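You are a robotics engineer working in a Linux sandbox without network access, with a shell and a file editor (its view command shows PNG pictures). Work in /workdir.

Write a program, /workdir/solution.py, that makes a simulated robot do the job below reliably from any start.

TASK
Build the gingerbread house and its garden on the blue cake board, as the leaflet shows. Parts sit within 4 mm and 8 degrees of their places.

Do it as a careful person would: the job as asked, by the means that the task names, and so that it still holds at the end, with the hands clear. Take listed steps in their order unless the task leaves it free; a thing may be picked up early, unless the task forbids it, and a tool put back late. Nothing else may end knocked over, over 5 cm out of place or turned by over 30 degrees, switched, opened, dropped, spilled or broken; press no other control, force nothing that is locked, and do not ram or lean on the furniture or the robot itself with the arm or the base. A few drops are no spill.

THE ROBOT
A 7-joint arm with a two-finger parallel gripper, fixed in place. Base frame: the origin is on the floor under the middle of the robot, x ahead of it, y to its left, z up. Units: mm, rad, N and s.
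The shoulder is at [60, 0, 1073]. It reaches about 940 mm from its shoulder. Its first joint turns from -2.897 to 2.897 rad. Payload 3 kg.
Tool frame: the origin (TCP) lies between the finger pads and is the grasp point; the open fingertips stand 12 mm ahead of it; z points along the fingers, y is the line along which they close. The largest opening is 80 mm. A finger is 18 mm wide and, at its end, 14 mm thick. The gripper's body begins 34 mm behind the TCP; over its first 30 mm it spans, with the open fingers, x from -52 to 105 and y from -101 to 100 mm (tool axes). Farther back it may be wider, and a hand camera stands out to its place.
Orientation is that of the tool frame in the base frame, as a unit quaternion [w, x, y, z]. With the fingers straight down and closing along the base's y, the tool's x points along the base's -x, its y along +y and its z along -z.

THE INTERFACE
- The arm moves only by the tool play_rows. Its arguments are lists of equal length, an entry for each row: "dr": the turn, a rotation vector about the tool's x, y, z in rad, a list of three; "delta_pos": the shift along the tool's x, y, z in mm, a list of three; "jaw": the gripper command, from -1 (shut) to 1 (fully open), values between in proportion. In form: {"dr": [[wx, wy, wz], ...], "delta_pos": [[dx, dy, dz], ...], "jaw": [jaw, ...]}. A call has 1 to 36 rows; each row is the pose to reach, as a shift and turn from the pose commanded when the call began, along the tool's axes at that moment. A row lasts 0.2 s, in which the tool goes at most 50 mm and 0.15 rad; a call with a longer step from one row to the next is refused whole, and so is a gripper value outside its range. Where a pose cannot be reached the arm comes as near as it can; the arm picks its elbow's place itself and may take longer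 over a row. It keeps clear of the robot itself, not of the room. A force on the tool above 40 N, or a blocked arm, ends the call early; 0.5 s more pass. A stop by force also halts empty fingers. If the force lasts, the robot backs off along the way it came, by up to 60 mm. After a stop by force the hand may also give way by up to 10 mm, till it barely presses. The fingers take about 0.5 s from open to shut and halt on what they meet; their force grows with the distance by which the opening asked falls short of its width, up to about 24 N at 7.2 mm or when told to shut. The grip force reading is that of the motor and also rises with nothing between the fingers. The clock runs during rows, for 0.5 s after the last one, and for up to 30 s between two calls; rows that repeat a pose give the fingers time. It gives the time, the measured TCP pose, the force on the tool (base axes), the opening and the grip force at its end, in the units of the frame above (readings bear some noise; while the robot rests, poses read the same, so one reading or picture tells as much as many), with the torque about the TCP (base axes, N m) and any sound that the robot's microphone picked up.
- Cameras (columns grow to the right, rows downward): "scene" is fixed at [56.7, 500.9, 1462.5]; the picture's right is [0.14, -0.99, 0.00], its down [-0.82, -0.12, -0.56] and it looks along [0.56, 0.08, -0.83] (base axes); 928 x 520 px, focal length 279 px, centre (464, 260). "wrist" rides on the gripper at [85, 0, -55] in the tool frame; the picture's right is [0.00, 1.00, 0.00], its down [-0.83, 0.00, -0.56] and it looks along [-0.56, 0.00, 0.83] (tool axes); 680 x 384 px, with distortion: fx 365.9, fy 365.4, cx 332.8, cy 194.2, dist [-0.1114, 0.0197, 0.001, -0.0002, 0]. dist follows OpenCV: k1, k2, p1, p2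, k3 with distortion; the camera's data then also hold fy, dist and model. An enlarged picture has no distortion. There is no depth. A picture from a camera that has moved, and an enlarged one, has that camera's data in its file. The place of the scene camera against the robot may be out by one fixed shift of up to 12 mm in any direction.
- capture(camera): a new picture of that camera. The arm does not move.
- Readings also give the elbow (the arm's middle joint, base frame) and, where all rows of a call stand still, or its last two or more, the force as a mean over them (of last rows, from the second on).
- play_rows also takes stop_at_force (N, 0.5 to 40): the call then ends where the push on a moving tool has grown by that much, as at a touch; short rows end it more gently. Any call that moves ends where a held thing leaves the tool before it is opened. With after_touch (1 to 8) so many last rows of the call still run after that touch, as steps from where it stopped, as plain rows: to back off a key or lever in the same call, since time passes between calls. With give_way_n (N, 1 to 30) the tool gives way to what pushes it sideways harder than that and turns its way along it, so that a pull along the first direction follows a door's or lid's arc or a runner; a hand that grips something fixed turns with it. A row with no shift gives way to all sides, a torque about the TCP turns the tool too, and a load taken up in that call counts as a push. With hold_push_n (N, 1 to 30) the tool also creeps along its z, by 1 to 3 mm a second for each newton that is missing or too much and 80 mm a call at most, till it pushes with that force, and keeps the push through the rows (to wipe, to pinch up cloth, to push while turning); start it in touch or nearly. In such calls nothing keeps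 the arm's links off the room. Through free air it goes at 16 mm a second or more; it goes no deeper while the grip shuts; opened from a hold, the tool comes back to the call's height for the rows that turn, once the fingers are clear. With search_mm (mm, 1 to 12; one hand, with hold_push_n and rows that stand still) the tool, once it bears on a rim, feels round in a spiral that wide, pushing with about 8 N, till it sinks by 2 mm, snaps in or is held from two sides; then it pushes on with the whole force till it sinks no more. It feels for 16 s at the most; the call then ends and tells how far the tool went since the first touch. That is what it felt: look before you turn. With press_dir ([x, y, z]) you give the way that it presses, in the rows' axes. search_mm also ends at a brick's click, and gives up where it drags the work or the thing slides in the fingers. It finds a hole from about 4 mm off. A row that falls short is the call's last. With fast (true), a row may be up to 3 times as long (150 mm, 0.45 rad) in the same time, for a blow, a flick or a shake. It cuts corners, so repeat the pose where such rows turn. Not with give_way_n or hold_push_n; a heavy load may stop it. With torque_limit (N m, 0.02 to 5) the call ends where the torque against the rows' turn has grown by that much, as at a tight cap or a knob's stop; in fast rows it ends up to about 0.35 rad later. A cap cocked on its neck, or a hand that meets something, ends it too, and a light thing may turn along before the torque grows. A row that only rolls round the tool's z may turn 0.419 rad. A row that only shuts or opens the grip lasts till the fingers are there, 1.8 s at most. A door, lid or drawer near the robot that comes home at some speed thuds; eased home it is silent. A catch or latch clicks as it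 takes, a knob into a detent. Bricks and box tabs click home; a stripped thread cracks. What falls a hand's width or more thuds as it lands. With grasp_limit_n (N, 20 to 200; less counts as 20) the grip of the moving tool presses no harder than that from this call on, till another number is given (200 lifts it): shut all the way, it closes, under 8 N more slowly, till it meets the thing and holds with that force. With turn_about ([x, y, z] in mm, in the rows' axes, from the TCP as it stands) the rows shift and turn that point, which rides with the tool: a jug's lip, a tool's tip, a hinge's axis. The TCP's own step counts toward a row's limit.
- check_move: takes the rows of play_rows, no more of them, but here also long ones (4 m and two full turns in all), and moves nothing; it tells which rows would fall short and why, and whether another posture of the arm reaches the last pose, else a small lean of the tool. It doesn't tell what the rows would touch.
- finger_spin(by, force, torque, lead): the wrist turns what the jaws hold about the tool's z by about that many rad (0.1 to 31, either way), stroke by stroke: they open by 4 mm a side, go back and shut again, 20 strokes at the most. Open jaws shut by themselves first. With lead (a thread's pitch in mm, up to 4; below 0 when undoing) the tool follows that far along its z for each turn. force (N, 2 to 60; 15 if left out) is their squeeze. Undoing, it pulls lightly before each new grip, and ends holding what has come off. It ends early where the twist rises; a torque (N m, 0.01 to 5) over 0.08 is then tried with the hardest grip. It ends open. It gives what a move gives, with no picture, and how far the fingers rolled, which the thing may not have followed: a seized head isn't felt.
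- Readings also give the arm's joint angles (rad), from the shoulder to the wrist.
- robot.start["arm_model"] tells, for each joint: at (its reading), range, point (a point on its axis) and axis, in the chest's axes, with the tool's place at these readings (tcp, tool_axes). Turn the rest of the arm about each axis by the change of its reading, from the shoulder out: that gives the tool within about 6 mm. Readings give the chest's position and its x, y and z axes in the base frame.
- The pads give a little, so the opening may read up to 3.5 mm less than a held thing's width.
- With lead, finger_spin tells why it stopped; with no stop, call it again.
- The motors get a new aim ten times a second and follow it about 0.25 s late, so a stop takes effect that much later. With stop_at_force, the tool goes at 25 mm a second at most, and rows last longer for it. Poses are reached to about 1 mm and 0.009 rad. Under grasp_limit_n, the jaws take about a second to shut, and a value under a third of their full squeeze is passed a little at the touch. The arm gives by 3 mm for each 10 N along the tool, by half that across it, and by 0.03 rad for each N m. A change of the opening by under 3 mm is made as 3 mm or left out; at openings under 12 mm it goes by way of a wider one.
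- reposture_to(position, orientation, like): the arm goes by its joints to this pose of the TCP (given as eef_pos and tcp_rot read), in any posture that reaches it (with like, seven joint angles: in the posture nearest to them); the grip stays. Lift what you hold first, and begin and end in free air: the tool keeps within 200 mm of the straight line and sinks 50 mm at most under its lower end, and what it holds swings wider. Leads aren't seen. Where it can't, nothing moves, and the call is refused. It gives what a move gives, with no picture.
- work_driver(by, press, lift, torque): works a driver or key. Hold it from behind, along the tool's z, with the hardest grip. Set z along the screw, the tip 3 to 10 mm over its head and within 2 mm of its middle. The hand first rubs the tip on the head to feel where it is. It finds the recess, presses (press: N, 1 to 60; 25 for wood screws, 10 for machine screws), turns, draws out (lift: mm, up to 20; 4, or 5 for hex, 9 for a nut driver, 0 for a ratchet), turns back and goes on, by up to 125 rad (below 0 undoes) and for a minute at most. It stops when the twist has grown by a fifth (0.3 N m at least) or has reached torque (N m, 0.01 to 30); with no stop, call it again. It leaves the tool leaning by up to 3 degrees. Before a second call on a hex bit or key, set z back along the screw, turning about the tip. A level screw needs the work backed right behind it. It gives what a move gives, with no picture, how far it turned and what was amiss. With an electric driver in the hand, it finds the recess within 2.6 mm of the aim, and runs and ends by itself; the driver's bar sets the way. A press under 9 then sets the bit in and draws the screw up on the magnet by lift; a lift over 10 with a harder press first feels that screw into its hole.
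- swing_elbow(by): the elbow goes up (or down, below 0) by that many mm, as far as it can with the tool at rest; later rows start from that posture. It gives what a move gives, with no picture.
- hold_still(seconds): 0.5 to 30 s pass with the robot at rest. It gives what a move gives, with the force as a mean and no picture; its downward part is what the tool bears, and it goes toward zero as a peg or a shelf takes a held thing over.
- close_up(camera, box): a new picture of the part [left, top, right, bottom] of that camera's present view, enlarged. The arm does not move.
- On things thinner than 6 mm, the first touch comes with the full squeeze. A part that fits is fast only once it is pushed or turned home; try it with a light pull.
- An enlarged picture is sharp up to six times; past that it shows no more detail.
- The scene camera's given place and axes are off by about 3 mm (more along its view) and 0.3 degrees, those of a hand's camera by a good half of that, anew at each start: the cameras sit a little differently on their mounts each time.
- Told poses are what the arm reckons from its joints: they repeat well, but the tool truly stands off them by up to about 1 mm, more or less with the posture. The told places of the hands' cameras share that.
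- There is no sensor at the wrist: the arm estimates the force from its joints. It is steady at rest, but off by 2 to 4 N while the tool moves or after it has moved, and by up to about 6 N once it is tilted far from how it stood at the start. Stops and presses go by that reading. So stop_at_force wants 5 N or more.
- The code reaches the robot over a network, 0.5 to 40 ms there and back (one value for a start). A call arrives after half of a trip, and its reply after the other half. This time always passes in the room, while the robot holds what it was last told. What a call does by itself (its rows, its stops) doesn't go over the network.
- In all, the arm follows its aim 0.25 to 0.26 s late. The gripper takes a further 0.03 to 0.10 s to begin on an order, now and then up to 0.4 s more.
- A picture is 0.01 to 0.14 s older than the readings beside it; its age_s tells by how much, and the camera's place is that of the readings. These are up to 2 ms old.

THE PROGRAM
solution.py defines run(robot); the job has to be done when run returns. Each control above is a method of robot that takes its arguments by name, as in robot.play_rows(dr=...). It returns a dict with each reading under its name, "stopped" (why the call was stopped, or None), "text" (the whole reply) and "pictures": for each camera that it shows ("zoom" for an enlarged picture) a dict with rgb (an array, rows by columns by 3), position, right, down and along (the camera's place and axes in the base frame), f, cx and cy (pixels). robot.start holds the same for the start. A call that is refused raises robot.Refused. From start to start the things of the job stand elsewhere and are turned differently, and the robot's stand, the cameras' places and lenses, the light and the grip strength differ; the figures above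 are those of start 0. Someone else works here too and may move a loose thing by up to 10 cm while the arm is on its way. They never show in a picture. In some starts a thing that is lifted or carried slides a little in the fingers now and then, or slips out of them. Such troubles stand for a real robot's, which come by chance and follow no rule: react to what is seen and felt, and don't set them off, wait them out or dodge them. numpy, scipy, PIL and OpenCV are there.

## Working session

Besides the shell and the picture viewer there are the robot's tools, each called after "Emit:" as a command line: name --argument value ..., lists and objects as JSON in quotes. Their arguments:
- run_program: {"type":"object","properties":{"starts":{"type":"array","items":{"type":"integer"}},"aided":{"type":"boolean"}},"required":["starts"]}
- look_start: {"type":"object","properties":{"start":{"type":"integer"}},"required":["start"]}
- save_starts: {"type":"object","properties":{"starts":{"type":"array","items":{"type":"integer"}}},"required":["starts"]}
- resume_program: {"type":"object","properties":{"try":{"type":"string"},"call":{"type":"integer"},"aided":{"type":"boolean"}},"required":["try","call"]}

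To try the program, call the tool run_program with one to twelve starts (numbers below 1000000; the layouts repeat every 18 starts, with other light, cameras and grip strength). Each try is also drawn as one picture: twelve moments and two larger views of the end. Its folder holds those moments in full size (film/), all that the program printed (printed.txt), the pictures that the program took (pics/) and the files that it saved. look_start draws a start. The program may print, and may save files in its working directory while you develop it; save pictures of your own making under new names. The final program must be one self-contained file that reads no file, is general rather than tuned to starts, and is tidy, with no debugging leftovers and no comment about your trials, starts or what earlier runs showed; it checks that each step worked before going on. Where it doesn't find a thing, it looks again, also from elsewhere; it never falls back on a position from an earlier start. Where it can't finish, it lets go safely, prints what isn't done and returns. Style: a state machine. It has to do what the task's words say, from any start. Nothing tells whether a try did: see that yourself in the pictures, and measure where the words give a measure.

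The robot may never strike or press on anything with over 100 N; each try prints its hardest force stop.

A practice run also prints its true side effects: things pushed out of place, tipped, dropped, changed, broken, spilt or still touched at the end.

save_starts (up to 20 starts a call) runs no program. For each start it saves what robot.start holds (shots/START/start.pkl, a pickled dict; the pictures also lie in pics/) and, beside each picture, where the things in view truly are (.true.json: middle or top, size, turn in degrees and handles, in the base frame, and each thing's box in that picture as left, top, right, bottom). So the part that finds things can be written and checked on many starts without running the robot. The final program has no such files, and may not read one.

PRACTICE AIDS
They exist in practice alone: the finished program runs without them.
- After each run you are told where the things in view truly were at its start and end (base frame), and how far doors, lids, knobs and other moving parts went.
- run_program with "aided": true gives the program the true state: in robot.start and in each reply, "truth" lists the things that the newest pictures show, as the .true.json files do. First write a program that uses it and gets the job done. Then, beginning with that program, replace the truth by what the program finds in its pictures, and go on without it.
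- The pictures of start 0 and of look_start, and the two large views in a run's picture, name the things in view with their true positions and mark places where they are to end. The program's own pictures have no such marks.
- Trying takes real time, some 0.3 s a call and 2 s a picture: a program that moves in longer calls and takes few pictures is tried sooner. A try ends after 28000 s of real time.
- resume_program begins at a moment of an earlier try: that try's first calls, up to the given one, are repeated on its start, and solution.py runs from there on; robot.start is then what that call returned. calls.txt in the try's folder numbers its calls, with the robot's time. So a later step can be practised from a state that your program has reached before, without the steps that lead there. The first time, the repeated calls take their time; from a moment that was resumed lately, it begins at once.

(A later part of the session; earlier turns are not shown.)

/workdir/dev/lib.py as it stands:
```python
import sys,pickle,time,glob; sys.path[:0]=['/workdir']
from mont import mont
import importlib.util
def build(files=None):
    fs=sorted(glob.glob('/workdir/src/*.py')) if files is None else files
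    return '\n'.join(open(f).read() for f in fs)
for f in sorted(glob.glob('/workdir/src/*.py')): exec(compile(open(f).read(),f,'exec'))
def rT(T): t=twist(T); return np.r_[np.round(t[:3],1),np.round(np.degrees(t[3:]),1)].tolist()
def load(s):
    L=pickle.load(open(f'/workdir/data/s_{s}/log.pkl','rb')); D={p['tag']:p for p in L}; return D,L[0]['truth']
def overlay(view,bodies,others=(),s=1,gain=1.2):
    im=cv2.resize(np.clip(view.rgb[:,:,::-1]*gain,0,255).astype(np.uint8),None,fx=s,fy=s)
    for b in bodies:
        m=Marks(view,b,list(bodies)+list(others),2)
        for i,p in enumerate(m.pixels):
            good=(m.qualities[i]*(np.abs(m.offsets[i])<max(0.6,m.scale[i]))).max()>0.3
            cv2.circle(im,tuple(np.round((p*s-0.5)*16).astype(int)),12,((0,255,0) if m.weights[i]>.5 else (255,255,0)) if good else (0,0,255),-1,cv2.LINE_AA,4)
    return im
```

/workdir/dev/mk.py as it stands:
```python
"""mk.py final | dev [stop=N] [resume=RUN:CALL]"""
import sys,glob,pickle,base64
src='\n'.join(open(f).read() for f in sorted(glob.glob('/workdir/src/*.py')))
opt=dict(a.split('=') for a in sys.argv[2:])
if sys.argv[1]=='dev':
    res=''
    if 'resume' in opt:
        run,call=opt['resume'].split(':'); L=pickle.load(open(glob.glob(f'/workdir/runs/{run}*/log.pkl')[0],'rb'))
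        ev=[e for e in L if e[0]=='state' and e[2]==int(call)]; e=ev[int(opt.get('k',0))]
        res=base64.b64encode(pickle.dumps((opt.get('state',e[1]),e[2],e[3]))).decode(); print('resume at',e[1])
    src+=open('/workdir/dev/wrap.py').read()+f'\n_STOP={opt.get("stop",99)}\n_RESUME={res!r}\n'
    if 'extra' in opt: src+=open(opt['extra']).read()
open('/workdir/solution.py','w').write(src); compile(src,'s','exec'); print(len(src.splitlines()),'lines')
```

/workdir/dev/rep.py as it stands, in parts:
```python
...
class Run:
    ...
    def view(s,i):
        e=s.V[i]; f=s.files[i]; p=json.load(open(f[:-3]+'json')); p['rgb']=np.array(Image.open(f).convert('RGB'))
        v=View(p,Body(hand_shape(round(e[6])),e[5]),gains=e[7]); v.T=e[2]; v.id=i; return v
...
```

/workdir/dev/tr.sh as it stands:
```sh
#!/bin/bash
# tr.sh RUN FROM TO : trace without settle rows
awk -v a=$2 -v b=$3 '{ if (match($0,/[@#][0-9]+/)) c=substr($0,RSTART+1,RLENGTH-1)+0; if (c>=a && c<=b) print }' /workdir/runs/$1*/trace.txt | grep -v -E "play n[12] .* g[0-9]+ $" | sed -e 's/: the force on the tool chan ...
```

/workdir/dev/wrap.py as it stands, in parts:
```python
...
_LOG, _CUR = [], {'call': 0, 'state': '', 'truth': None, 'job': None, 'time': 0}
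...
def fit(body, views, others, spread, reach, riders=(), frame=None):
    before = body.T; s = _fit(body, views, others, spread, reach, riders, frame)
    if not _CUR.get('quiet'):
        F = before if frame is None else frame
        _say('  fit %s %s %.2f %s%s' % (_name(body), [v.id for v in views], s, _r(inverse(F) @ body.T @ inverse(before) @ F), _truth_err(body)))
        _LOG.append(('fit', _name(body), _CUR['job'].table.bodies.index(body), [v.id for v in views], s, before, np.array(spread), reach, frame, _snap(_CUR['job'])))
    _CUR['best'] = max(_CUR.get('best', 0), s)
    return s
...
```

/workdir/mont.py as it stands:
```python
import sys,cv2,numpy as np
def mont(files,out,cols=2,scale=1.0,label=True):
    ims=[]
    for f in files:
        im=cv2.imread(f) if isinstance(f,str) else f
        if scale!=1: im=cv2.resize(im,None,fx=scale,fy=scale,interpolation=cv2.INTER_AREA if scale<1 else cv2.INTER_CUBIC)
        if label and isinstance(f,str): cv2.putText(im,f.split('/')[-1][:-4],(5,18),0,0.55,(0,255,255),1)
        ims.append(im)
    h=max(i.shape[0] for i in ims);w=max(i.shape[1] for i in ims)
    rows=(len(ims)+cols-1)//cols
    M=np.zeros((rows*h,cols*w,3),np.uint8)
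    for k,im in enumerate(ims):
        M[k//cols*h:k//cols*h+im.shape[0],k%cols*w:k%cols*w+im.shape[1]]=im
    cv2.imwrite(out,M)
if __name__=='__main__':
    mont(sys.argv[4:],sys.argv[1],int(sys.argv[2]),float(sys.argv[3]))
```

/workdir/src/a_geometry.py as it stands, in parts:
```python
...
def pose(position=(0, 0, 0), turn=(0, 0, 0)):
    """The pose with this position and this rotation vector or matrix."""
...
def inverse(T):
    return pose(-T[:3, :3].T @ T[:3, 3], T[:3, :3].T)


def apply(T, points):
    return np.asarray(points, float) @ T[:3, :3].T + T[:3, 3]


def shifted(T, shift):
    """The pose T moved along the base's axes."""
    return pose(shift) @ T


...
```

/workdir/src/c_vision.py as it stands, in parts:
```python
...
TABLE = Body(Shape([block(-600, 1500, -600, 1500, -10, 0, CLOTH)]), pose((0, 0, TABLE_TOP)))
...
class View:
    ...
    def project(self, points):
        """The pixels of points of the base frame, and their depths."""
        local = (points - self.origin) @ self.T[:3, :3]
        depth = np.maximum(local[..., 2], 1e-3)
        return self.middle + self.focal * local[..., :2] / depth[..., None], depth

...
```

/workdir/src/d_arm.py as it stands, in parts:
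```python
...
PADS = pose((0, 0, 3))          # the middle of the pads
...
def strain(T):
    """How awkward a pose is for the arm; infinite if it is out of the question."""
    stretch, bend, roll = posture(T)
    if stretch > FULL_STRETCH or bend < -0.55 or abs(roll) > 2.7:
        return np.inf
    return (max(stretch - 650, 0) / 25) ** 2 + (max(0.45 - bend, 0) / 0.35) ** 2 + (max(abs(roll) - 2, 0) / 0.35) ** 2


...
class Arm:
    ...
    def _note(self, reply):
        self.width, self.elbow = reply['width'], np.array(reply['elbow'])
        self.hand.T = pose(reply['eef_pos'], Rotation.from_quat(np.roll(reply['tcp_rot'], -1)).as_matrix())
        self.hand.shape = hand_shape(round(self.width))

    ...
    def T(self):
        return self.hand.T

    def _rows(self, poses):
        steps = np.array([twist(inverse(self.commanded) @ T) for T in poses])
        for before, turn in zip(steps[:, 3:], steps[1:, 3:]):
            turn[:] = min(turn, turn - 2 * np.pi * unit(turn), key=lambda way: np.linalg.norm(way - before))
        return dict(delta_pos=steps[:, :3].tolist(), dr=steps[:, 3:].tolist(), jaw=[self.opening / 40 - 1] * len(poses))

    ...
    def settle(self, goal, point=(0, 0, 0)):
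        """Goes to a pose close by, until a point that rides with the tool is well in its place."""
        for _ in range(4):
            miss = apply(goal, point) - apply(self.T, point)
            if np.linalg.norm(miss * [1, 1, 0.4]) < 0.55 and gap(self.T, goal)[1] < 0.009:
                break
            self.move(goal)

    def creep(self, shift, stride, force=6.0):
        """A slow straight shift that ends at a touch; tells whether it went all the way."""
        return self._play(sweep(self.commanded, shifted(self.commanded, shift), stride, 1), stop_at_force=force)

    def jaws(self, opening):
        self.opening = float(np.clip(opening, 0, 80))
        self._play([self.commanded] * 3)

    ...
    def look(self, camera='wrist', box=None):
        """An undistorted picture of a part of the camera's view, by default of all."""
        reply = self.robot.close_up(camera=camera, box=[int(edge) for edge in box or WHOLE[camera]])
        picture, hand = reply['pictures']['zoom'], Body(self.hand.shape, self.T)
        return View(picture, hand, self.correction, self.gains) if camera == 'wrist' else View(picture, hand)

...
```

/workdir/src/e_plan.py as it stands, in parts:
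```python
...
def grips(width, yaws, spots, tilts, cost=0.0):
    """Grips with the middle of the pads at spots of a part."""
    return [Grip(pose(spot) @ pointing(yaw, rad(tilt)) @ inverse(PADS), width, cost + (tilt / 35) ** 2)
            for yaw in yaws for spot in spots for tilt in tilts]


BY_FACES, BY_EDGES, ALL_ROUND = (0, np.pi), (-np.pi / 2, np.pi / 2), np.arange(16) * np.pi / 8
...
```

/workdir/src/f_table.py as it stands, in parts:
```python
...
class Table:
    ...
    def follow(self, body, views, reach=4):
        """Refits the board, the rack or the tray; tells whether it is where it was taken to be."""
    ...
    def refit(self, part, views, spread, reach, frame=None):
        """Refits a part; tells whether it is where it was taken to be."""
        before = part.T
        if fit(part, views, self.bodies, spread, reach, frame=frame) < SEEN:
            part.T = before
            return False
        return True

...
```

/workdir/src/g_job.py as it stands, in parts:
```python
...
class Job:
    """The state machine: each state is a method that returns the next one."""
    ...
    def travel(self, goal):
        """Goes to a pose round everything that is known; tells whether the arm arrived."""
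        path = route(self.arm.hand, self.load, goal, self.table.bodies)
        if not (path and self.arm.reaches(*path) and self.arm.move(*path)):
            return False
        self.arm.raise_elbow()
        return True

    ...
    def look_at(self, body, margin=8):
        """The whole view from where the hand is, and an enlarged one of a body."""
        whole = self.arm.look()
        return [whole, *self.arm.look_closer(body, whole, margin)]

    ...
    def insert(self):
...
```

View /workdir/m.png

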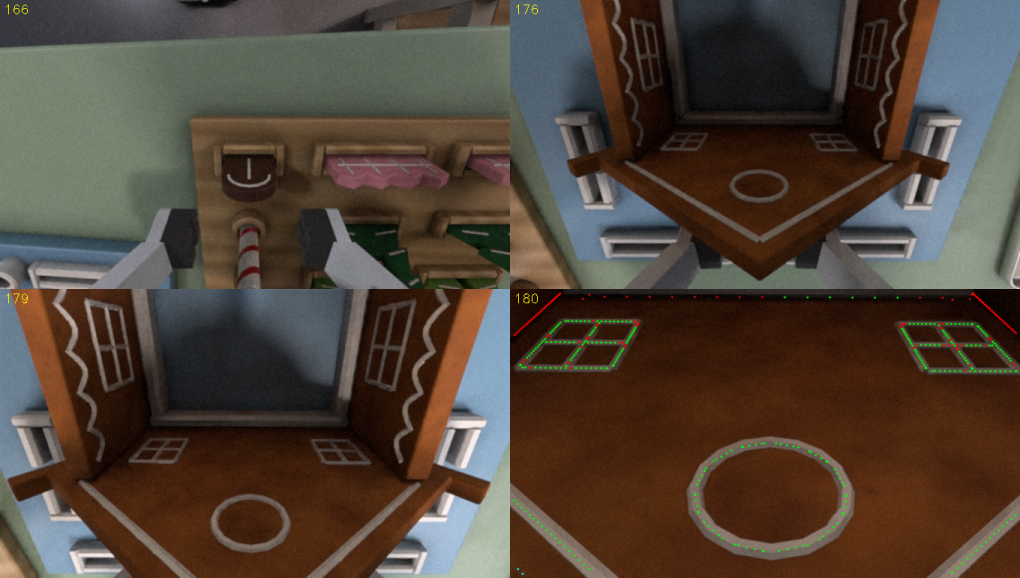

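```bash
cd /workdir; cat > dev/ex8.py <<'E'

def _exp(self):
    arm, table = self.arm, self.table
    trees=[p for p in table.parts if 'tree' in p.name]
    for part,(opening,limit) in zip(trees,((3.0,None),(4.0,None),(2.3,None),(3.0,20))):
        grip=min((g for g in part.kind.grips if g.cost==0),key=lambda g:strain(part.T@g.pose))
        arm.jaws(20); self.travel(shifted(part.T@grip.pose,Z*70)); views=self.look_at(part); table.follow(table.rack,views,6); table.refit(part, views, (1, 1, 0.1, 0.01, 0.002, 0.02), 3)
        arm.settle(shifted(part.T@grip.pose,Z*40)); arm.creep(-Z*40,3)
        arm.opening=opening
        r=arm.robot.play_rows(**arm._rows([arm.commanded]*3),**({'grasp_limit_n':limit} if limit else {})); arm._note(r); out=[r['width'],r['grasp_force']]
        r=arm.robot.play_rows(**arm._rows([arm.commanded]*3)); out+=[r['width'],r['grasp_force']]
        arm.creep(Z*6,3,10); r=arm.robot.hold_still(seconds=2); out+=[r['width'],r['grasp_force']]; arm.look()
        print(part.name,np.round(part.centre),opening,limit,out,[t['centre'] for t in _CUR['truth'] if np.linalg.norm(part.centre-t['centre'])<20])
        arm.creep(-Z*6,3,10); arm.jaws(20); arm.creep(Z*50,5)
Job.choose=_exp
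E
python3 dev/mk.py dev resume=017_start3:25 extra=dev/ex8.py; grep -n "^CHOOSE" runs/017_start3/trace.txt | head -1; sed -n 24,28p runs/017_start3/calls.txt | cut -c1-100
```

```text
resume at choose
1621 lines
27:CHOOSE @25 t43 real70 
24 43.1 s play_rows
25 43.1 s close_up
26 65.4 s check_move
27 66.9 s play_rows
28 67.0 s check_move
```

Emit:
resume_program --try "017_start3" --call 25 --aided true

```text
start 3: the program ran to its end; ended at 123 s after 60 calls; force stops 0; side effects: house tree low0 broken; house tree high0 broken; house tree low1 broken; house tree high1 broken; picture: runs/018_start3/film.png
truly, at the start (base frame, mm): cake board middle [477.0, 347.0, 754.0], turned -44.0 degrees; gingerbread gable middle [325.0, 592.0, 802.0], turned -44.0 degrees; gingerbread wall middle [233.0, 607.0, 779.0], turned -44.0 degrees; gingerbread roof middle [706.0, 198.0, 757.0], turned -50.0 degrees; dark tree biscuit middle [142.0, 548.0, 785.0], turned -44.0 degrees; pale tree biscuit middle [179.0, 586.0, 789.0], turned -44.0 degrees; fence wafer middle [105.0, 510.0, 767.0], turned -44.0 degrees; candy stick middle [263.0, 431.0, 778.0], turned -44.0 degrees; gingerbread gable middle [333.0, 658.0, 802.0], turned -44.0 degrees; gingerbread wall middle [314.0, 529.0, 779.0], turned -44.0 degrees; gingerbread roof middle [777.0, 114.0, 757.0], turned -50.0 degrees; dark tree biscuit middle [207.0, 485.0, 785.0], turned -44.0 degrees; pale tree biscuit middle [244.0, 523.0, 789.0], turned -44.0 degrees; fence wafer middle [170.0, 447.0, 767.0], turned -44.0 degrees; candy stick middle [300.0, 469.0, 778.0], turned -44.0 degrees; chocolate door middle [226.0, 393.0, 773.0], turned -44.0 degrees
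truly, at the end (base frame, mm): cake board middle [477.0, 347.0, 754.0], turned -44.0 degrees; gingerbread gable middle [325.0, 592.0, 802.0], turned -44.0 degrees; gingerbread wall middle [233.0, 607.0, 779.0], turned -44.0 degrees; gingerbread roof middle [706.0, 198.0, 757.0], turned -50.0 degrees; dark tree biscuit middle [-10536.0, -1131.0, -59965.0], turned -44.0 degrees; pale tree biscuit middle [179.0, 585.0, 789.0], turned -45.0 degrees; fence wafer middle [105.0, 510.0, 767.0], turned -44.0 degrees; candy stick middle [263.0, 431.0, 778.0], turned -44.0 degrees; gingerbread gable middle [333.0, 658.0, 802.0], turned -44.0 degrees; gingerbread wall middle [314.0, 529.0, 779.0], turned -44.0 degrees; gingerbread roof middle [777.0, 114.0, 757.0], turned -50.0 degrees; dark tree biscuit middle [-14778.0, 3111.0, -59965.0], turned -44.0 degrees; pale tree biscuit middle [-15486.0, 3819.0, -59961.0], turned -44.0 degrees; fence wafer middle [170.0, 447.0, 767.0], turned -44.0 degrees; candy stick middle [300.0, 469.0, 778.0], turned -44.0 degrees; chocolate door middle [226.0, 393.0, 773.0], turned -44.0 degrees
dark tree [207. 484. 786.] 3.0 None [7.9, 18.7, 7.9, 19.2, 7.9, 19.2] []
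dark tree [143. 546. 786.] 4.0 None [8.8, 17.2, 8.8, 17.8, 8.8, 17.6] []
pale tree [244. 522. 790.] 2.3 None [6.5, 15.7, 6.5, 15.9, 6.5, 15.5] []
pale tree [179. 585. 790.] 3.0 20 [5.9, 11.5, 5.9, 11.9, 5.9, 12.0] [[179.0, 585.0, 795.0]]
real 77 s, sim 123 s, calls 85
```

```bash
cd /workdir; cat > dev/ex8.py <<'E'

def _exp(self):
    arm, table = self.arm, self.table
    trees=[p for p in table.parts if 'tree' in p.name]
    for part,(mode,opening,limit) in zip(trees,VAR):
        G=[g for g in part.kind.grips if g.cost==0] if mode=='f' else grips(33.5,BY_EDGES,[(0,0,52)],(0,))
        grip=min(G,key=lambda g:strain(part.T@g.pose))
        arm.jaws(grip.width+12); self.travel(shifted(part.T@grip.pose,Z*70)); views=self.look_at(part); table.follow(table.rack,views,6); table.refit(part, views, (1, 1, 0.1, 0.01, 0.002, 0.02), 3)
        arm.settle(shifted(part.T@grip.pose,Z*40)); arm.creep(-Z*40,3)
        arm.opening=opening
        r=arm.robot.play_rows(**arm._rows([arm.commanded]*3),**({'grasp_limit_n':limit} if limit else {})); arm._note(r); out=[r['width'],r['grasp_force']]
        r=arm.robot.play_rows(**arm._rows([arm.commanded]*3)); out+=[r['width'],r['grasp_force']]
        arm.creep(Z*6,3,10); r=arm.robot.hold_still(seconds=2); out+=[r['width'],r['grasp_force']]; arm.look()
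        print(part.name,np.round(part.centre),mode,opening,limit,out,[t['centre'] for t in _CUR['truth'] if np.linalg.norm(part.centre-t['centre'])<20])
        arm.creep(-Z*6,3,10); arm.jaws(grip.width+12); arm.creep(Z*50,5)
Job.choose=_exp
E
cp dev/ex8.py /tmp/e.py; echo "VAR=(('f',5.4,None),('e',32,None),('f',4.8,None),('e',30.5,None))" >> /tmp/e.py
python3 dev/mk.py dev resume=017_start3:25 extra=/tmp/e.py
```

```text
resume at choose
1623 lines
```

Emit:
resume_program --try "017_start3" --call 25 --aided true

```text
start 3: the program ran to its end; ended at 131 s after 61 calls; force stops 0; side effects: none; picture: runs/019_start3/film.png
truly, at the start (base frame, mm): cake board middle [477.0, 347.0, 754.0], turned -44.0 degrees; gingerbread gable middle [325.0, 592.0, 802.0], turned -44.0 degrees; gingerbread wall middle [233.0, 607.0, 779.0], turned -44.0 degrees; gingerbread roof middle [706.0, 198.0, 757.0], turned -50.0 degrees; dark tree biscuit middle [142.0, 548.0, 785.0], turned -44.0 degrees; pale tree biscuit middle [179.0, 586.0, 789.0], turned -44.0 degrees; fence wafer middle [105.0, 510.0, 767.0], turned -44.0 degrees; candy stick middle [263.0, 431.0, 778.0], turned -44.0 degrees; gingerbread gable middle [333.0, 658.0, 802.0], turned -44.0 degrees; gingerbread wall middle [314.0, 529.0, 779.0], turned -44.0 degrees; gingerbread roof middle [777.0, 114.0, 757.0], turned -50.0 degrees; dark tree biscuit middle [207.0, 485.0, 785.0], turned -44.0 degrees; pale tree biscuit middle [244.0, 523.0, 789.0], turned -44.0 degrees; fence wafer middle [170.0, 447.0, 767.0], turned -44.0 degrees; candy stick middle [300.0, 469.0, 778.0], turned -44.0 degrees; chocolate door middle [226.0, 393.0, 773.0], turned -44.0 degrees
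truly, at the end (base frame, mm): cake board middle [477.0, 347.0, 754.0], turned -44.0 degrees; gingerbread gable middle [325.0, 592.0, 802.0], turned -44.0 degrees; gingerbread wall middle [233.0, 607.0, 779.0], turned -44.0 degrees; gingerbread roof middle [706.0, 198.0, 757.0], turned -50.0 degrees; dark tree biscuit middle [142.0, 547.0, 785.0], turned -44.0 degrees; pale tree biscuit middle [179.0, 585.0, 789.0], turned -44.0 degrees; fence wafer middle [105.0, 510.0, 767.0], turned -44.0 degrees; candy stick middle [263.0, 431.0, 778.0], turned -44.0 degrees; gingerbread gable middle [333.0, 658.0, 802.0], turned -44.0 degrees; gingerbread wall middle [314.0, 529.0, 779.0], turned -44.0 degrees; gingerbread roof middle [777.0, 114.0, 757.0], turned -50.0 degrees; dark tree biscuit middle [207.0, 485.0, 785.0], turned -44.0 degrees; pale tree biscuit middle [244.0, 523.0, 789.0], turned -44.0 degrees; fence wafer middle [170.0, 447.0, 767.0], turned -44.0 degrees; candy stick middle [300.0, 469.0, 778.0], turned -44.0 degrees; chocolate door middle [226.0, 393.0, 773.0], turned -44.0 degrees
dark tree [207. 484. 786.] f 5.4 None [5.9, 3.6, 5.9, 3.5, 5.9, 3.4] [[207.0, 485.0, 791.0]]
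dark tree [143. 548. 786.] e 32 None [33.1, 6.4, 33.1, 6.3, 33.1, 7.1] [[143.0, 547.0, 791.0]]
pale tree [243. 522. 790.] f 4.8 None [5.9, 3.4, 5.9, 4.0, 5.9, 3.1] [[244.0, 523.0, 795.0]]
pale tree [180. 586. 790.] e 30.5 None [33.1, 9.9, 33.1, 10.1, 33.1, 9.2] [[179.0, 585.0, 795.0]]
real 102 s, sim 131 s, calls 86
```

```bash
cd /workdir/dev; cat > hand.py <<'E'
from rep import *
# in-hand truth: true centre in the tool frame minus believed
r=Run(sys.argv[1]); last=None
for i,e in r.V.items():
    held=[k for k,(l,c,T) in enumerate(e[9]) if c==-1]
    if not held or not e[10]: continue
    t=r.table(e[9]); p=t.bodies[held[0]]; b=min(e[10],key=lambda t:np.linalg.norm(p.centre-t['centre']))
    d=np.array(b['centre'])-p.centre
    if np.linalg.norm(d)<30 and (len(sys.argv)<3 or int(sys.argv[2])<=i<=int(sys.argv[3])): print(i,p.name,'tool',np.round(d@e[5][:3,:3],1),'base',np.round(d,1),'tilt',b['tilt'],'size',b['size'],b['foot_top_z'])
E
python3 hand.py 017_start1 0 75; python3 hand.py 017_start2 170 190; python3 rep.py 017_start1 2 0.75 r65 65 r67 67; grep -A12 "^APPROACH @5" ../runs/017_start1/trace.txt | head -3;  sed -n 58,66p ../runs/017_start1/calls.txt
```

```text
38 gable tool [-0.2  0.7  0.2] base [-0.6 -0.3 -0.2] tilt 0 size [154.0, 7.0, 105.0] [791.0, 896.0]
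40 gable tool [-0.3 -0.8  0.5] base [ 0.3  0.8 -0.6] tilt 0 size [154.0, 7.0, 105.0] [769.0, 874.0]
65 gable tool [ 2.  -0.   8.9] base [ 0.1 -0.1 -9.1] tilt 0 size [154.0, 7.0, 105.0] [781.0, 886.0]
67 gable tool [1.9 0.3 9.2] base [-0.2 -0.2 -9.4] tilt 0 size [154.0, 7.0, 105.0] [760.0, 865.0]
71 gable tool [ 1.9 -0.2  8.8] base [ 0.2  0.1 -9. ] tilt 0 size [154.0, 7.0, 105.0] [760.0, 865.0]
74 gable tool [ 2.  -0.5  8.8] base [ 0.5  0.3 -9. ] tilt 0 size [154.0, 7.0, 105.0] [760.0, 865.0]
176 door tool [-0.9 -0.9  4. ] base [-0.6  0.7 -4.1] tilt 0 size [30.0, 7.0, 47.0] [785.0, 832.0]
177 door tool [-0.9 -0.9  4. ] base [-0.6  0.7 -4.1] tilt 0 size [30.0, 7.0, 47.0] [785.0, 832.0]
179 door tool [-0.9 -0.9  3.4] base [-0.7  0.7 -3.5] tilt 0 size [30.0, 7.0, 47.0] [763.0, 810.0]
180 door tool [-0.9 -0.9  3.4] base [-0.7  0.7 -3.5] tilt 0 size [30.0, 7.0, 47.0] [763.0, 810.0]
187 door tool [-1.6 -0.6  3.4] base [-1.1 -0.  -3.7] tilt 2 size [30.0, 7.0, 47.0] [763.0, 810.0]
188 door tool [-1.6 -0.6  3.4] base [-1.1 -0.  -3.7] tilt 2 size [30.0, 7.0, 47.0] [763.0, 810.0]
58 107.7 s play_rows
59 111.0 s play_rows
60 112.9 s play_rows
61 114.6 s play_rows
62 115.6 s play_rows
63 115.7 s check_move
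64 119.4 s play_rows
65 119.5 s close_up
66 121.5 s play_rows
```

View /workdir/m.png

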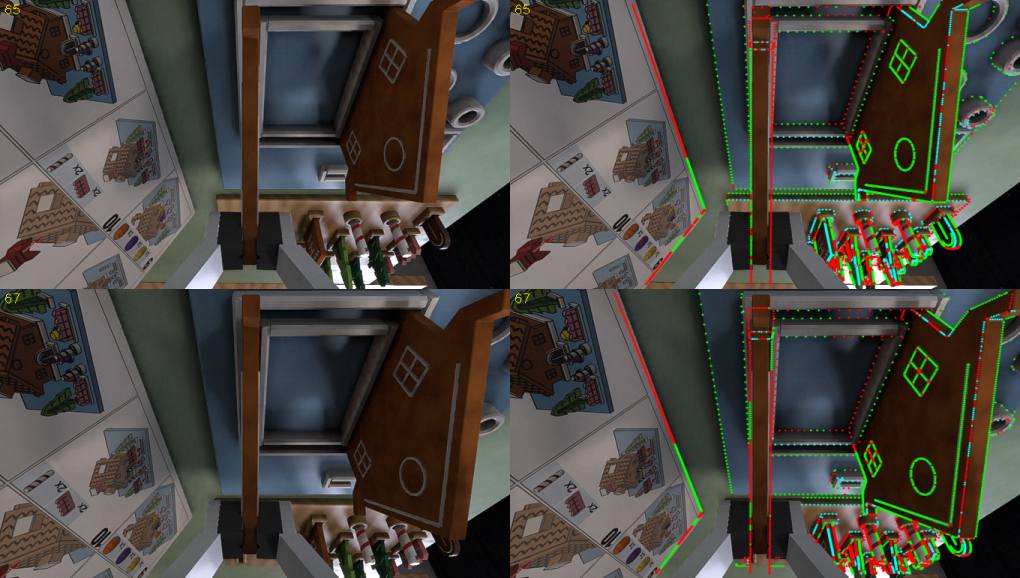

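```bash
cd /workdir; ls runs/017_start3/film; dev/tr.sh 017_start3 200 211 | grep -E "fit|RELE|stop"; dev/tr.sh 017_start3 232 300 | grep -E "fit [rc]|RELE|stop"; cd dev; python3 rep.py 017_start3 2 0.75 r250 250 r299 299
```

```text
00_0s.png
01_26s.png
02_71s.png
03_100s.png
04_126s.png
05_163s.png
06_220s.png
07_279s.png
08_350s.png
09_433s.png
10_567s.png
11_665s.png
   #205 play n11 d[-1.0,0,15.8] f[-0.3,-2.2,0.4] w27.7 g15 stopped in row 11
RELEASE @205 t308 real339 roof off [-0.1 0.7 0.8|-0.2 -0.1 -0.2]
  fit board [210,211] 0.79 [0.4 0.3 0.8|-0.1 0.2 -0.1] err[0.8,-0.6,1.5] -0 t0
  fit roof [210,211] 0.94 [0.2 0.1 0.6|0.1 -0.3 0.1] err[0.9,-1.5,1.7] -0 t38
  fit roof [210,211] 0.93 [0.2 0.1 0.4|0 -0.1 0.1] err[0.9,-1.4,1.4] -0 t38
  fit roof [234] 0.79 [-3.0 0 3.8|0.1 -2.0 0] err[-0.9,-0.4,-2.9] -0 t38
   #238 play n11 d[-2.2,0,15.2] f[-1.7,-0.3,1.9] w27.5 g14 stopped in row 11
  fit roof [240] 0.78 [-3.1 -0.1 4.1|0.1 -2.2 -0.1] err[-0.5,-0.2,-3.2] -0 t38
RELEASE @245 t366 real395 roof off [0.2 -0.8 0.6|-0.2 -0.4 0]
  fit roof [250,251] 0.93 [0.8 -0.1 0|0.2 -0.3 -0.2] err[0.8,-0.4,1.2] -0 t38
  fit roof [250,251] 0.93 [0.5 -0.1 0|0.2 -0.3 -0.2] err[0.9,-0.5,1.4] -0 t38
  fit chimney [256,257] 0.90 [-0.8 2.5 -3.3|-0.1 0.1 -0.5]
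  fit chimney [256,257] 0.90 [-0.2 0 -0.2|0 0 -0.1]
  fit chimney [256,257,259,260] 0.86 [0.8 0 1.8|0.1 0.2 0]
  fit chimney [256,257,259,260] 0.86 [-0.4 0 0.8|0 0 0.1]
  fit chimney [268,269] 0.98 [-0.3 -0.1 0.4|0 -0.2 0]
  fit chimney [271,272] 0.96 [-0.5 0.1 0.3|0 -0.2 0.1]
   #274 play n10 d[0,0,14.8] f[-1.3,-0.2,2.9] w25.9 g12 stopped in row 10
  fit chimney [276,277] 0.97 [-0.5 -0.2 0.3|-0.1 -0.4 0.1]
  fit chimney [280,281] 0.97 [-0.6 -0.1 0|-0.1 -0.4 0.1]
   #283 play n10 d[-0.1,0,14.2] f[-1.9,0.6,1.7] w25.9 g12 stopped in row 10
  fit chimney [285,286] 0.97 [-0.5 0.3 -0.1|-0.1 -1.1 0.1]
   #289 play n11 d[-0.1,0,15.7] f[-1.6,-0.2,0.1] w25.9 g12 stopped in row 11
  fit chimney [291,292] 0.96 [-0.6 -0.2 -0.2|-0.1 -1.1 0.1]
RELEASE @294 t422 real477 chimney off [0.6 0.2 1.7|0.3 0.1 -0.1]
  fit chimney [299,300] 0.84 [0 -0.1 2.3|-0.1 0 -0.3]
  fit chimney [299,300] 0.80 [-0.9 -0.9 0.2|0 -0.1 -0.4]
```

View /workdir/m.png

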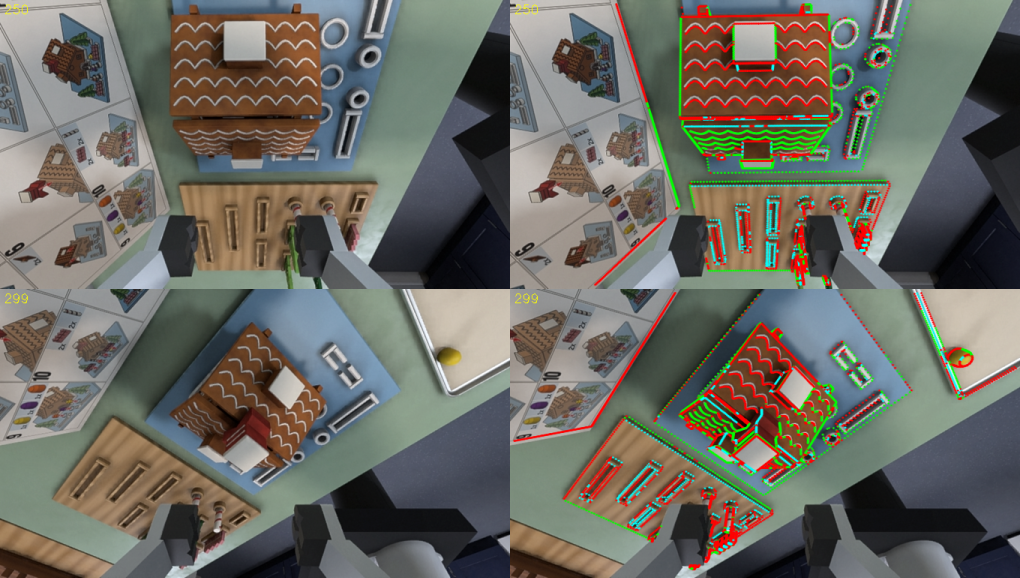

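```bash
cd /workdir/dev; python3 rep.py 017_start3 2 0.9 r234 234 r300 300
```

```text
(no output)
```

View /workdir/m.png

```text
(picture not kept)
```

```bash
cd /workdir/dev; sed -n '/def overlay/,/^def mont/p' lib.py; python3 hand.py 017_start3 178 300
```

```text
def overlay(view,bodies,others=(),s=1,gain=1.2):
    im=cv2.resize(np.clip(view.rgb[:,:,::-1]*gain,0,255).astype(np.uint8),None,fx=s,fy=s)
    for b in bodies:
        m=Marks(view,b,list(bodies)+list(others),2)
        for i,p in enumerate(m.pixels):
            good=(m.qualities[i]*(np.abs(m.offsets[i])<max(0.6,m.scale[i]))).max()>0.3
            cv2.circle(im,tuple(np.round((p*s-0.5)*16).astype(int)),12,((0,255,0) if m.weights[i]>.5 else (255,255,0)) if good else (0,0,255),-1,cv2.LINE_AA,4)
    return im
196 roof tool [-1.3 -0.5  1.7] base [-1.   1.7 -0.9] tilt 38 size [83.0, 120.0, 27.0] [838.0, 910.0]
197 roof tool [-1.3 -0.5  1.7] base [-1.   1.7 -0.9] tilt 38 size [83.0, 120.0, 27.0] [838.0, 910.0]
199 roof tool [-1.1  0.3  1.4] base [-1.3  0.9 -0.8] tilt 38 size [83.0, 120.0, 27.0] [819.0, 891.0]
200 roof tool [-1.1  0.3  1.4] base [-1.3  0.9 -0.8] tilt 38 size [83.0, 120.0, 27.0] [819.0, 891.0]
231 roof tool [-1.1 -0.4  2.3] base [ 0.7 -0.1 -2.5] tilt 38 size [83.0, 120.0, 27.0] [837.0, 910.0]
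232 roof tool [-1.1 -0.4  2.3] base [ 0.7 -0.1 -2.5] tilt 38 size [83.0, 120.0, 27.0] [837.0, 910.0]
234 roof tool [-1.1 -0.9  2. ] base [ 0.9  0.4 -2.2] tilt 38 size [83.0, 120.0, 27.0] [818.0, 891.0]
240 roof tool [-1.2 -0.6  2. ] base [ 0.6  0.2 -2.3] tilt 38 size [83.0, 120.0, 27.0] [818.0, 890.0]
```

```bash
cd /workdir; dev/tr.sh 017_start3 178 240 | grep -E "fit roof|APPR|LIFT|g[1-9]" | head -32; cd dev; cat > /tmp/t1.py <<'E'
import sys; sys.path.insert(0,'/workdir/dev')
from rep import *
r=Run('017_start3')
for i in (196,231,234):
    v=r.view(i); e=r.V[i]; t=r.table(e[9]); p=t.bodies[[k for k,(l,c,T) in enumerate(e[9]) if c==-1][0]]; T0=p.T; F=e[5]@PADS
    for sp,reach in (((5,1,5,.01,.1,.01),12),((5,1,5,.01,.1,.01),4)):
        s=fit(p,[v],t.bodies,sp,reach,frame=F); print(i,'%.2f'%s,rT(inverse(F)@p.T@inverse(T0)@F))
E
python3 /tmp/t1.py
```

```text
APPROACH @178 t274 real303 roof grip [7.7 0 23.4|-18.8 0 179.0] open 42/42 drop 0 try 0
  fit roof [183,184] 0.92 [1.6 3.0 -2.0|0 0.4 -0.1] err[0.8,-1.3,1.9] -0 t0
  fit roof [183,184] 0.94 [0 0 1.8|0 0.2 0] err[0.8,-1.2,1.8] -0 t0
  fit roof [183,184,186,187] 0.94 [0.1 0 0.5|0 0 0] err[0.8,-1.3,2.2] -0 t0
  fit roof [183,184,186,187] 0.94 [0 0 2.2|0 0.2 0] err[0.8,-1.2,2.2] -0 t0
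   #190 play n3 d[0,0,0] f[-1.1,-1.3,-0.5] w27.7 g14 
LIFT @190 t291 real317 
   #191 play n6 d[3.3,0,-15.7] f[-0.3,0,-1.0] w27.7 g15 
   #194 play n16 d[-293.7,32.9,-130.1] f[-1.4,-1.1,-0.5] w27.7 g14 
   #195 swin n0 d[0] f[-1.0,-1.8,-0.9] w27.7 g14 
  fit roof [196,197] 0.74 [-3.0 -0.2 4.1|0.1 -3.9 0.1] err[-2.0,1.6,-0.7] -0 t38
   #198 play n6 d[-1.4,0,21.6] f[-1.3,-1.1,-0.6] w27.7 g15 
  fit roof [199,200] 0.71 [-3.3 -0.2 4.3|0.1 -3.7 0] err[-2.0,2.6,-0.8] -0 t38
   #205 play n11 d[-1.0,0,15.8] f[-0.3,-2.2,0.4] w27.7 g15 stopped in row 11
  fit roof [210,211] 0.94 [0.2 0.1 0.6|0.1 -0.3 0.1] err[0.9,-1.5,1.7] -0 t38
  fit roof [210,211] 0.93 [0.2 0.1 0.4|0 -0.1 0.1] err[0.9,-1.4,1.4] -0 t38
APPROACH @212 t314 real347 roof grip [8.3 0 21.0|0 0 0] open 42/42 drop 0 try 0
  fit roof [217,218] 0.93 [-0.9 2.4 -1.3|-0.1 -0.1 -0.1] err[-0.2,0.5,1.8] -0 t0
  fit roof [217,218] 0.94 [0 0 1.8|0 -0.1 0] err[-0.2,0.4,1.7] -0 t0
  fit roof [217,218,220,221] 0.95 [-0.1 0 0.4|0 0 0] err[-0.3,0.5,2.1] -0 t0
  fit roof [217,218,220,221] 0.95 [0 0 2.1|-0.1 -0.1 0] err[-0.3,0.5,2.1] -0 t0
   #225 play n3 d[0,0,0] f[-0.6,-0.2,-0.9] w27.5 g14 
LIFT @225 t335 real361 
   #226 play n6 d[0,0,-16.0] f[-1.3,-0.7,-1.4] w27.5 g15 
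   #229 play n27 d[164.0,-23.4,-150.3] f[-1.4,0.5,-0.9] w27.5 g14 
   #230 play n26 d[27.0,193.0,22.3] f[-2.0,0.3,0.4] w27.5 g14 
  fit roof [231,232] 0.80 [-3.1 0 4.0|0 -2.0 0] err[-0.6,0.1,-2.9] -0 t38
   #233 play n6 d[-3.2,0,21.6] f[-2.6,1.1,0.2] w27.5 g14 
  fit roof [234] 0.79 [-3.0 0 3.8|0.1 -2.0 0] err[-0.9,-0.4,-2.9] -0 t38
   #238 play n11 d[-2.2,0,15.2] f[-1.7,-0.3,1.9] w27.5 g14 stopped in row 11
   #239 play n3 d[1.6,0,-11.1] f[-1.2,0,-1.4] w27.5 g15 
  fit roof [240] 0.78 [-3.1 -0.1 4.1|0.1 -2.2 -0.1] err[-0.5,-0.2,-3.2] -0 t38
196 0.72 [-3.2, -0.2, 4.1, 0.2, -3.7, 0.2]
196 0.72 [-3.2, -0.1, 4.1, 0.3, -3.7, 0.3]
231 0.79 [-3.3, -0.0, 4.1, -0.0, -2.0, -0.1]
231 0.79 [-3.3, -0.0, 4.1, -0.1, -2.0, -0.1]
234 0.79 [-3.2, 0.1, 3.9, 0.0, -2.1, -0.2]
234 0.79 [-3.2, 0.1, 4.0, -0.0, -2.1, -0.2]
```

```bash
cd /workdir/dev; cat > /tmp/t1.py <<'E'
import sys; sys.path.insert(0,'/workdir/dev')
from rep import *
r=Run('017_start3'); ims=[]
for i in (221,231):
    v=r.view(i); e=r.V[i]; t=r.table(e[9]); k=[k for k,(l,c,T) in enumerate(r.V[231][9]) if c==-1][0]; p=t.bodies[k]
    print(i,v.focal,v.middle,v.size,'cam in tool',np.round((inverse(e[5])@v.T)[:3,3],1),'roof in tool',rT(inverse(e[5])@p.T))
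    print(np.round(np.c_[v.project(apply(p.T,p.shape.corners[:8]))],1)[[2,3,6,7]])
    ims.append(overlay(v,[p],[TABLE]))
    if i==231:
        F=e[5]@PADS; fit(p,[v],t.bodies,(5,1,5,.01,.1,.01),12,frame=F); ims.append(overlay(v,[p],[TABLE]))
v=r.view(220);ims.append(overlay(v,[r.table(r.V[221][9]).bodies[k]],[TABLE]))
mont(ims,'/workdir/m.png',2,0.9)
E
python3 /tmp/t1.py
```

```text
221 486.5 [352.7 181.4] [680 385] cam in tool [ 85.3   1.5 -55.4] roof in tool [8.3, -0.7, 49.2, -0.3, 179.9, 0.5]
[[148.4 322.3 147.7]
 [ 55.9  57.7 101.4]
 [543.1 321.6 148.2]
 [630.4  58.1 101.9]]
231 320.4 [331.2 195.6] [680 385] cam in tool [ 85.6   0.9 -55.3] roof in tool [8.7, 0.0, 20.8, -0.0, -179.9, -0.0]
[[174.  346.8 124.3]
 [ 79.8 155.6  77.7]
 [483.2 346.3 124.4]
 [573.9 155.1  77.9]]
```

View /workdir/m.png

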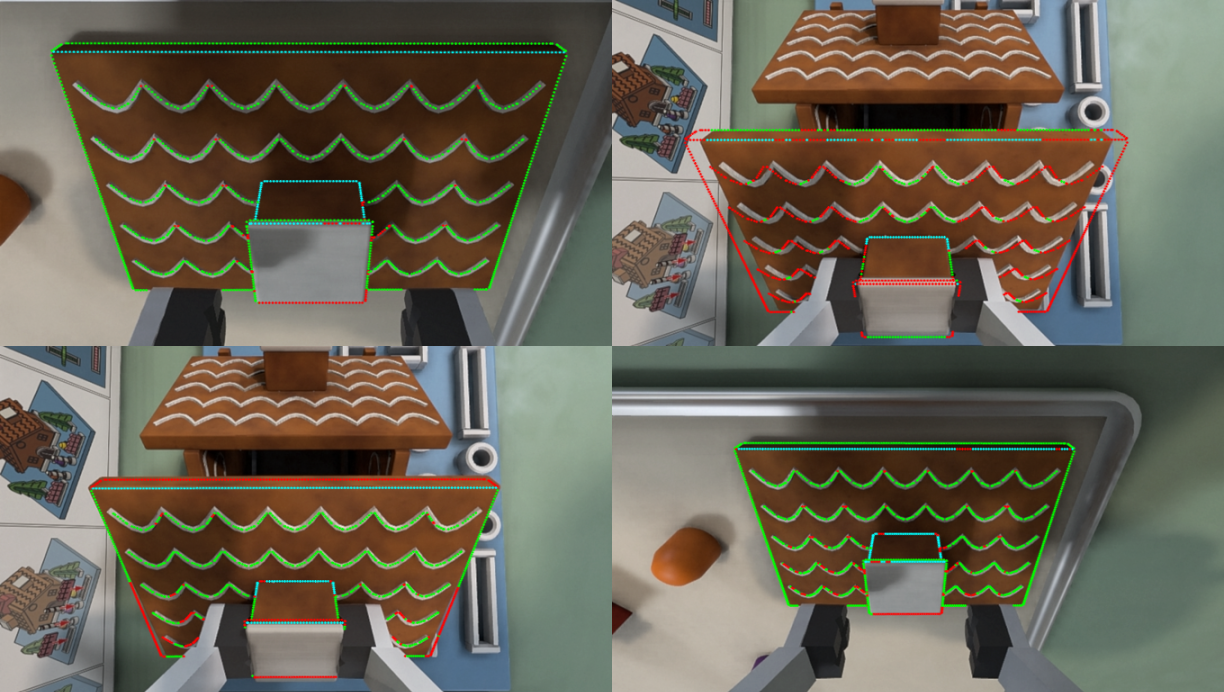

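```bash
cd /workdir/dev; cat > /tmp/t1.py <<'E'
import sys; sys.path.insert(0,'/workdir/dev')
from rep import *
r=Run('017_start3'); ims=[]
print({k:v for k,v in r.C[231][4].items() if k!='truth'})
i=231
v=r.view(i); e=r.V[i]; t=r.table(e[9]); k=[k for k,(l,c,T) in enumerate(r.V[231][9]) if c==-1][0]; p=t.bodies[k]; T0=p.T; F=e[5]@PADS
best=None
for d in (0,4,6,8,10):
  for a in (-0.05,0,0.05):
    p.T=F@pose((-0.56*d,0,0.83*d),Y*a)@inverse(F)@T0
    s=fit(p,[v],t.bodies,(5,1,5,.01,.1,.01),3,frame=F); print(d,a,'%.2f'%s,rT(inverse(F)@p.T@inverse(T0)@F))
    if best is None or s>best[0]: best=(s,p.T)
p.T=best[1]
cv2.imwrite('/workdir/m.png',overlay(v,[p],[TABLE],s=2))
E
python3 /tmp/t1.py
```

```text
{'stopped': None, 'text': '0.88 times; it has an f, cx and cy of its own', '0.88 times; it has an f, cx and cy of its own': ''}
0 -0.05 0.79 [-3.2, -0.0, 4.0, -0.0, -2.0, -0.0]
0 0 0.79 [-3.2, -0.0, 4.0, -0.0, -2.0, -0.0]
0 0.05 0.79 [-3.1, -0.0, 4.0, -0.0, -1.9, -0.0]
4 -0.05 0.79 [-3.3, 0.0, 4.1, -0.0, -2.0, -0.1]
4 0 0.79 [-3.3, -0.0, 4.1, -0.1, -2.0, -0.1]
4 0.05 0.79 [-3.3, 0.0, 4.1, -0.1, -2.0, -0.1]
6 -0.05 0.79 [-3.3, 0.0, 4.1, -0.1, -2.0, -0.1]
6 0 0.79 [-3.3, 0.0, 4.1, -0.1, -2.0, -0.1]
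6 0.05 0.79 [-3.3, 0.0, 4.1, -0.1, -2.0, -0.1]
8 -0.05 0.79 [-3.3, 0.0, 4.1, -0.0, -2.0, -0.1]
8 0 0.79 [-3.3, 0.0, 4.1, -0.1, -2.0, -0.1]
8 0.05 0.79 [-3.3, 0.0, 4.1, -0.1, -2.0, -0.1]
10 -0.05 0.79 [-3.3, 0.0, 4.1, -0.1, -2.0, -0.1]
10 0 0.79 [-3.2, 0.0, 4.1, -0.1, -2.0, -0.1]
10 0.05 0.79 [-3.3, 0.0, 4.1, -0.1, -2.0, -0.1]
```

View /workdir/m.png

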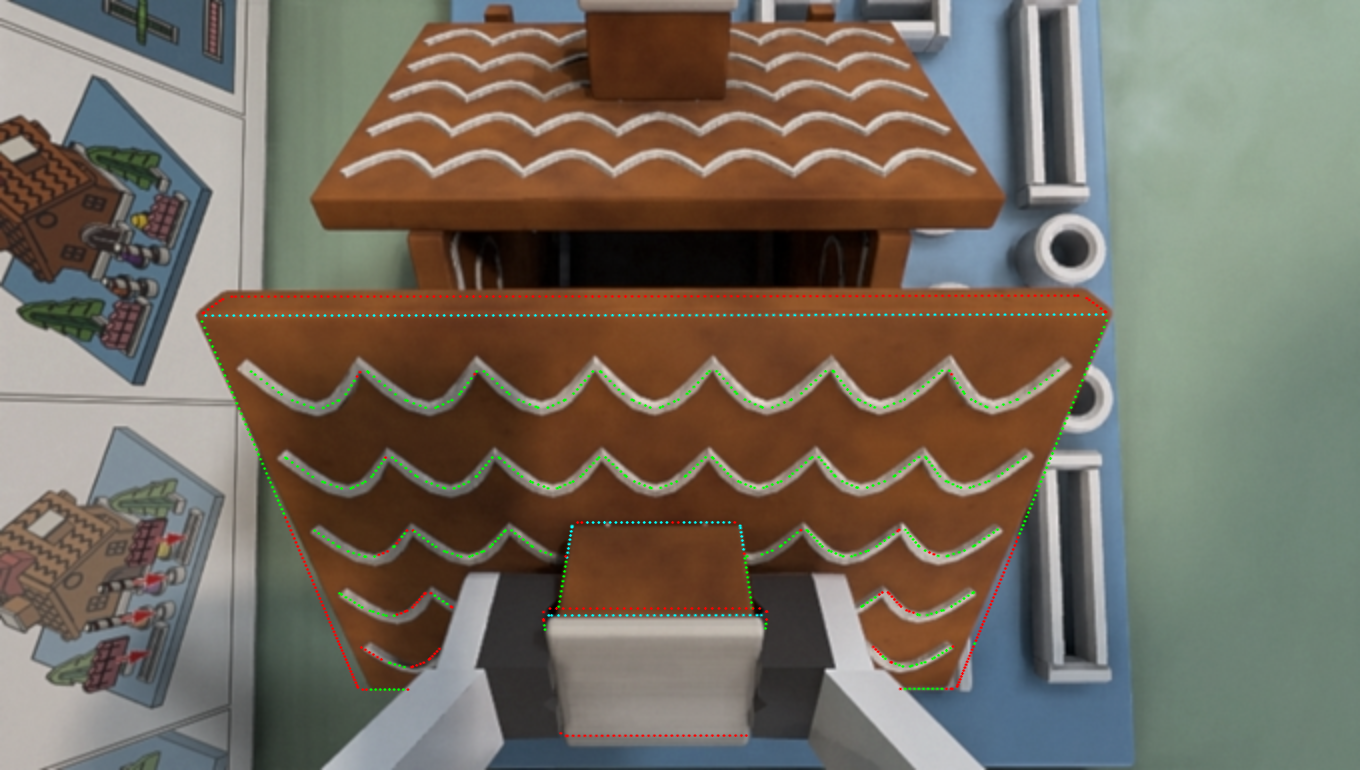

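```bash
cd /workdir/dev; cat > /tmp/t1.py <<'E'
import sys,copy; sys.path.insert(0,'/workdir/dev')
from rep import *
def squashed(shape,axis,k):
    M=np.eye(3)+(k-1)*np.outer(axis,axis); s=copy.copy(shape); s.__dict__.pop('wires',None)
    s.corners=shape.corners@M; s.edges=shape.edges.copy(); s.edges[:,:2]=shape.edges[:,:2]@M; s.lines=shape.lines.copy(); s.lines[:,:2]=shape.lines[:,:2]@M
    s.planes=shape.planes.copy(); s.planes[...,:3]=shape.planes[...,:3]@np.linalg.inv(M); s.centres=shape.centres@M
    return s
for run,ids in (('017_start3',(196,231,268,39,95,163,415)),('017_start1',(38,))):
  r=Run(run)
  for i in ids:
    i=min((j for j in r.V if j>=i and any(c==-1 for l,c,T in r.V[j][9])))
    v=r.view(i); e=r.V[i]; t=r.table(e[9]); p=t.bodies[[k for k,(l,c,T) in enumerate(e[9]) if c==-1][0]]; T0=p.T; F=e[5]@PADS; sh=p.shape
    out=[]
    for k in (1,0.96,0.92,0.88,0.8):
        p.shape=squashed(sh,np.round(T0[:3,:3].T@F[:3,1]),k); p.T=T0
        s=fit(p,[v],t.bodies,(3,1,3,.01,.05,.01),6,frame=F); x=rT(inverse(F)@p.T@inverse(T0)@F); out.append('%.2f (%.1f %.1f %.1f)'%(s,x[0],x[2],x[4]))
    p.shape=sh; print(i,p.name,e[6],' | '.join(out))
E
python3 /tmp/t1.py
```

```text
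196 roof 27.7 0.71 (-3.2 4.1 -3.6) | 0.92 (-0.8 1.3 -1.3) | 0.83 (1.8 -1.5 0.9) | 0.65 (4.2 -4.2 2.7) | 0.30 (2.8 -2.2 -1.2)
231 roof 27.5 0.79 (-3.1 4.0 -1.9) | 0.94 (-1.1 1.8 -0.5) | 0.92 (1.1 -0.5 0.9) | 0.75 (3.3 -2.8 2.3) | 0.55 (6.4 -5.8 6.2)
268 chimney 25.9 0.97 (-0.0 0.3 -0.1) | 0.95 (0.8 -0.8 -1.4) | 0.94 (1.8 -1.9 -2.4) | 0.91 (3.2 -3.4 -4.0) | 0.62 (1.5 -1.2 -1.3)
41 gable 5.9 0.97 (0.4 2.1 -0.4) | 0.98 (0.4 1.7 -0.4) | 0.98 (0.3 1.1 -0.4) | 0.98 (0.2 -0.2 0.1) | 0.98 (-0.1 -0.9 0.6)
95 wall 5.9 0.95 (-0.8 1.3 0.5) | 0.95 (-0.7 1.0 0.3) | 0.96 (-0.5 0.6 0.1) | 0.96 (-0.4 0.3 -0.1) | 0.96 (-0.4 -0.5 0.2)
164 door 29.2 0.00 (0.0 -0.0 -0.0) | 0.00 (0.0 -0.0 -0.0) | 0.00 (0.0 -0.0 -0.0) | 0.00 (0.0 -0.0 -0.0) | 0.00 (0.0 -0.0 -0.0)
415 pale tree 5.9 0.95 (0.3 0.4 0.1) | 0.95 (0.3 0.1 0.1) | 0.95 (0.3 -0.2 0.1) | 0.95 (0.4 -0.5 -0.0) | 0.95 (0.3 -1.0 0.0)
38 gable 6.5 0.97 (0.3 0.5 -0.2) | 0.98 (0.2 0.6 -0.2) | 0.98 (0.2 0.2 -0.4) | 0.98 (0.2 -0.1 -0.5) | 0.98 (-0.2 -1.6 0.6)
```

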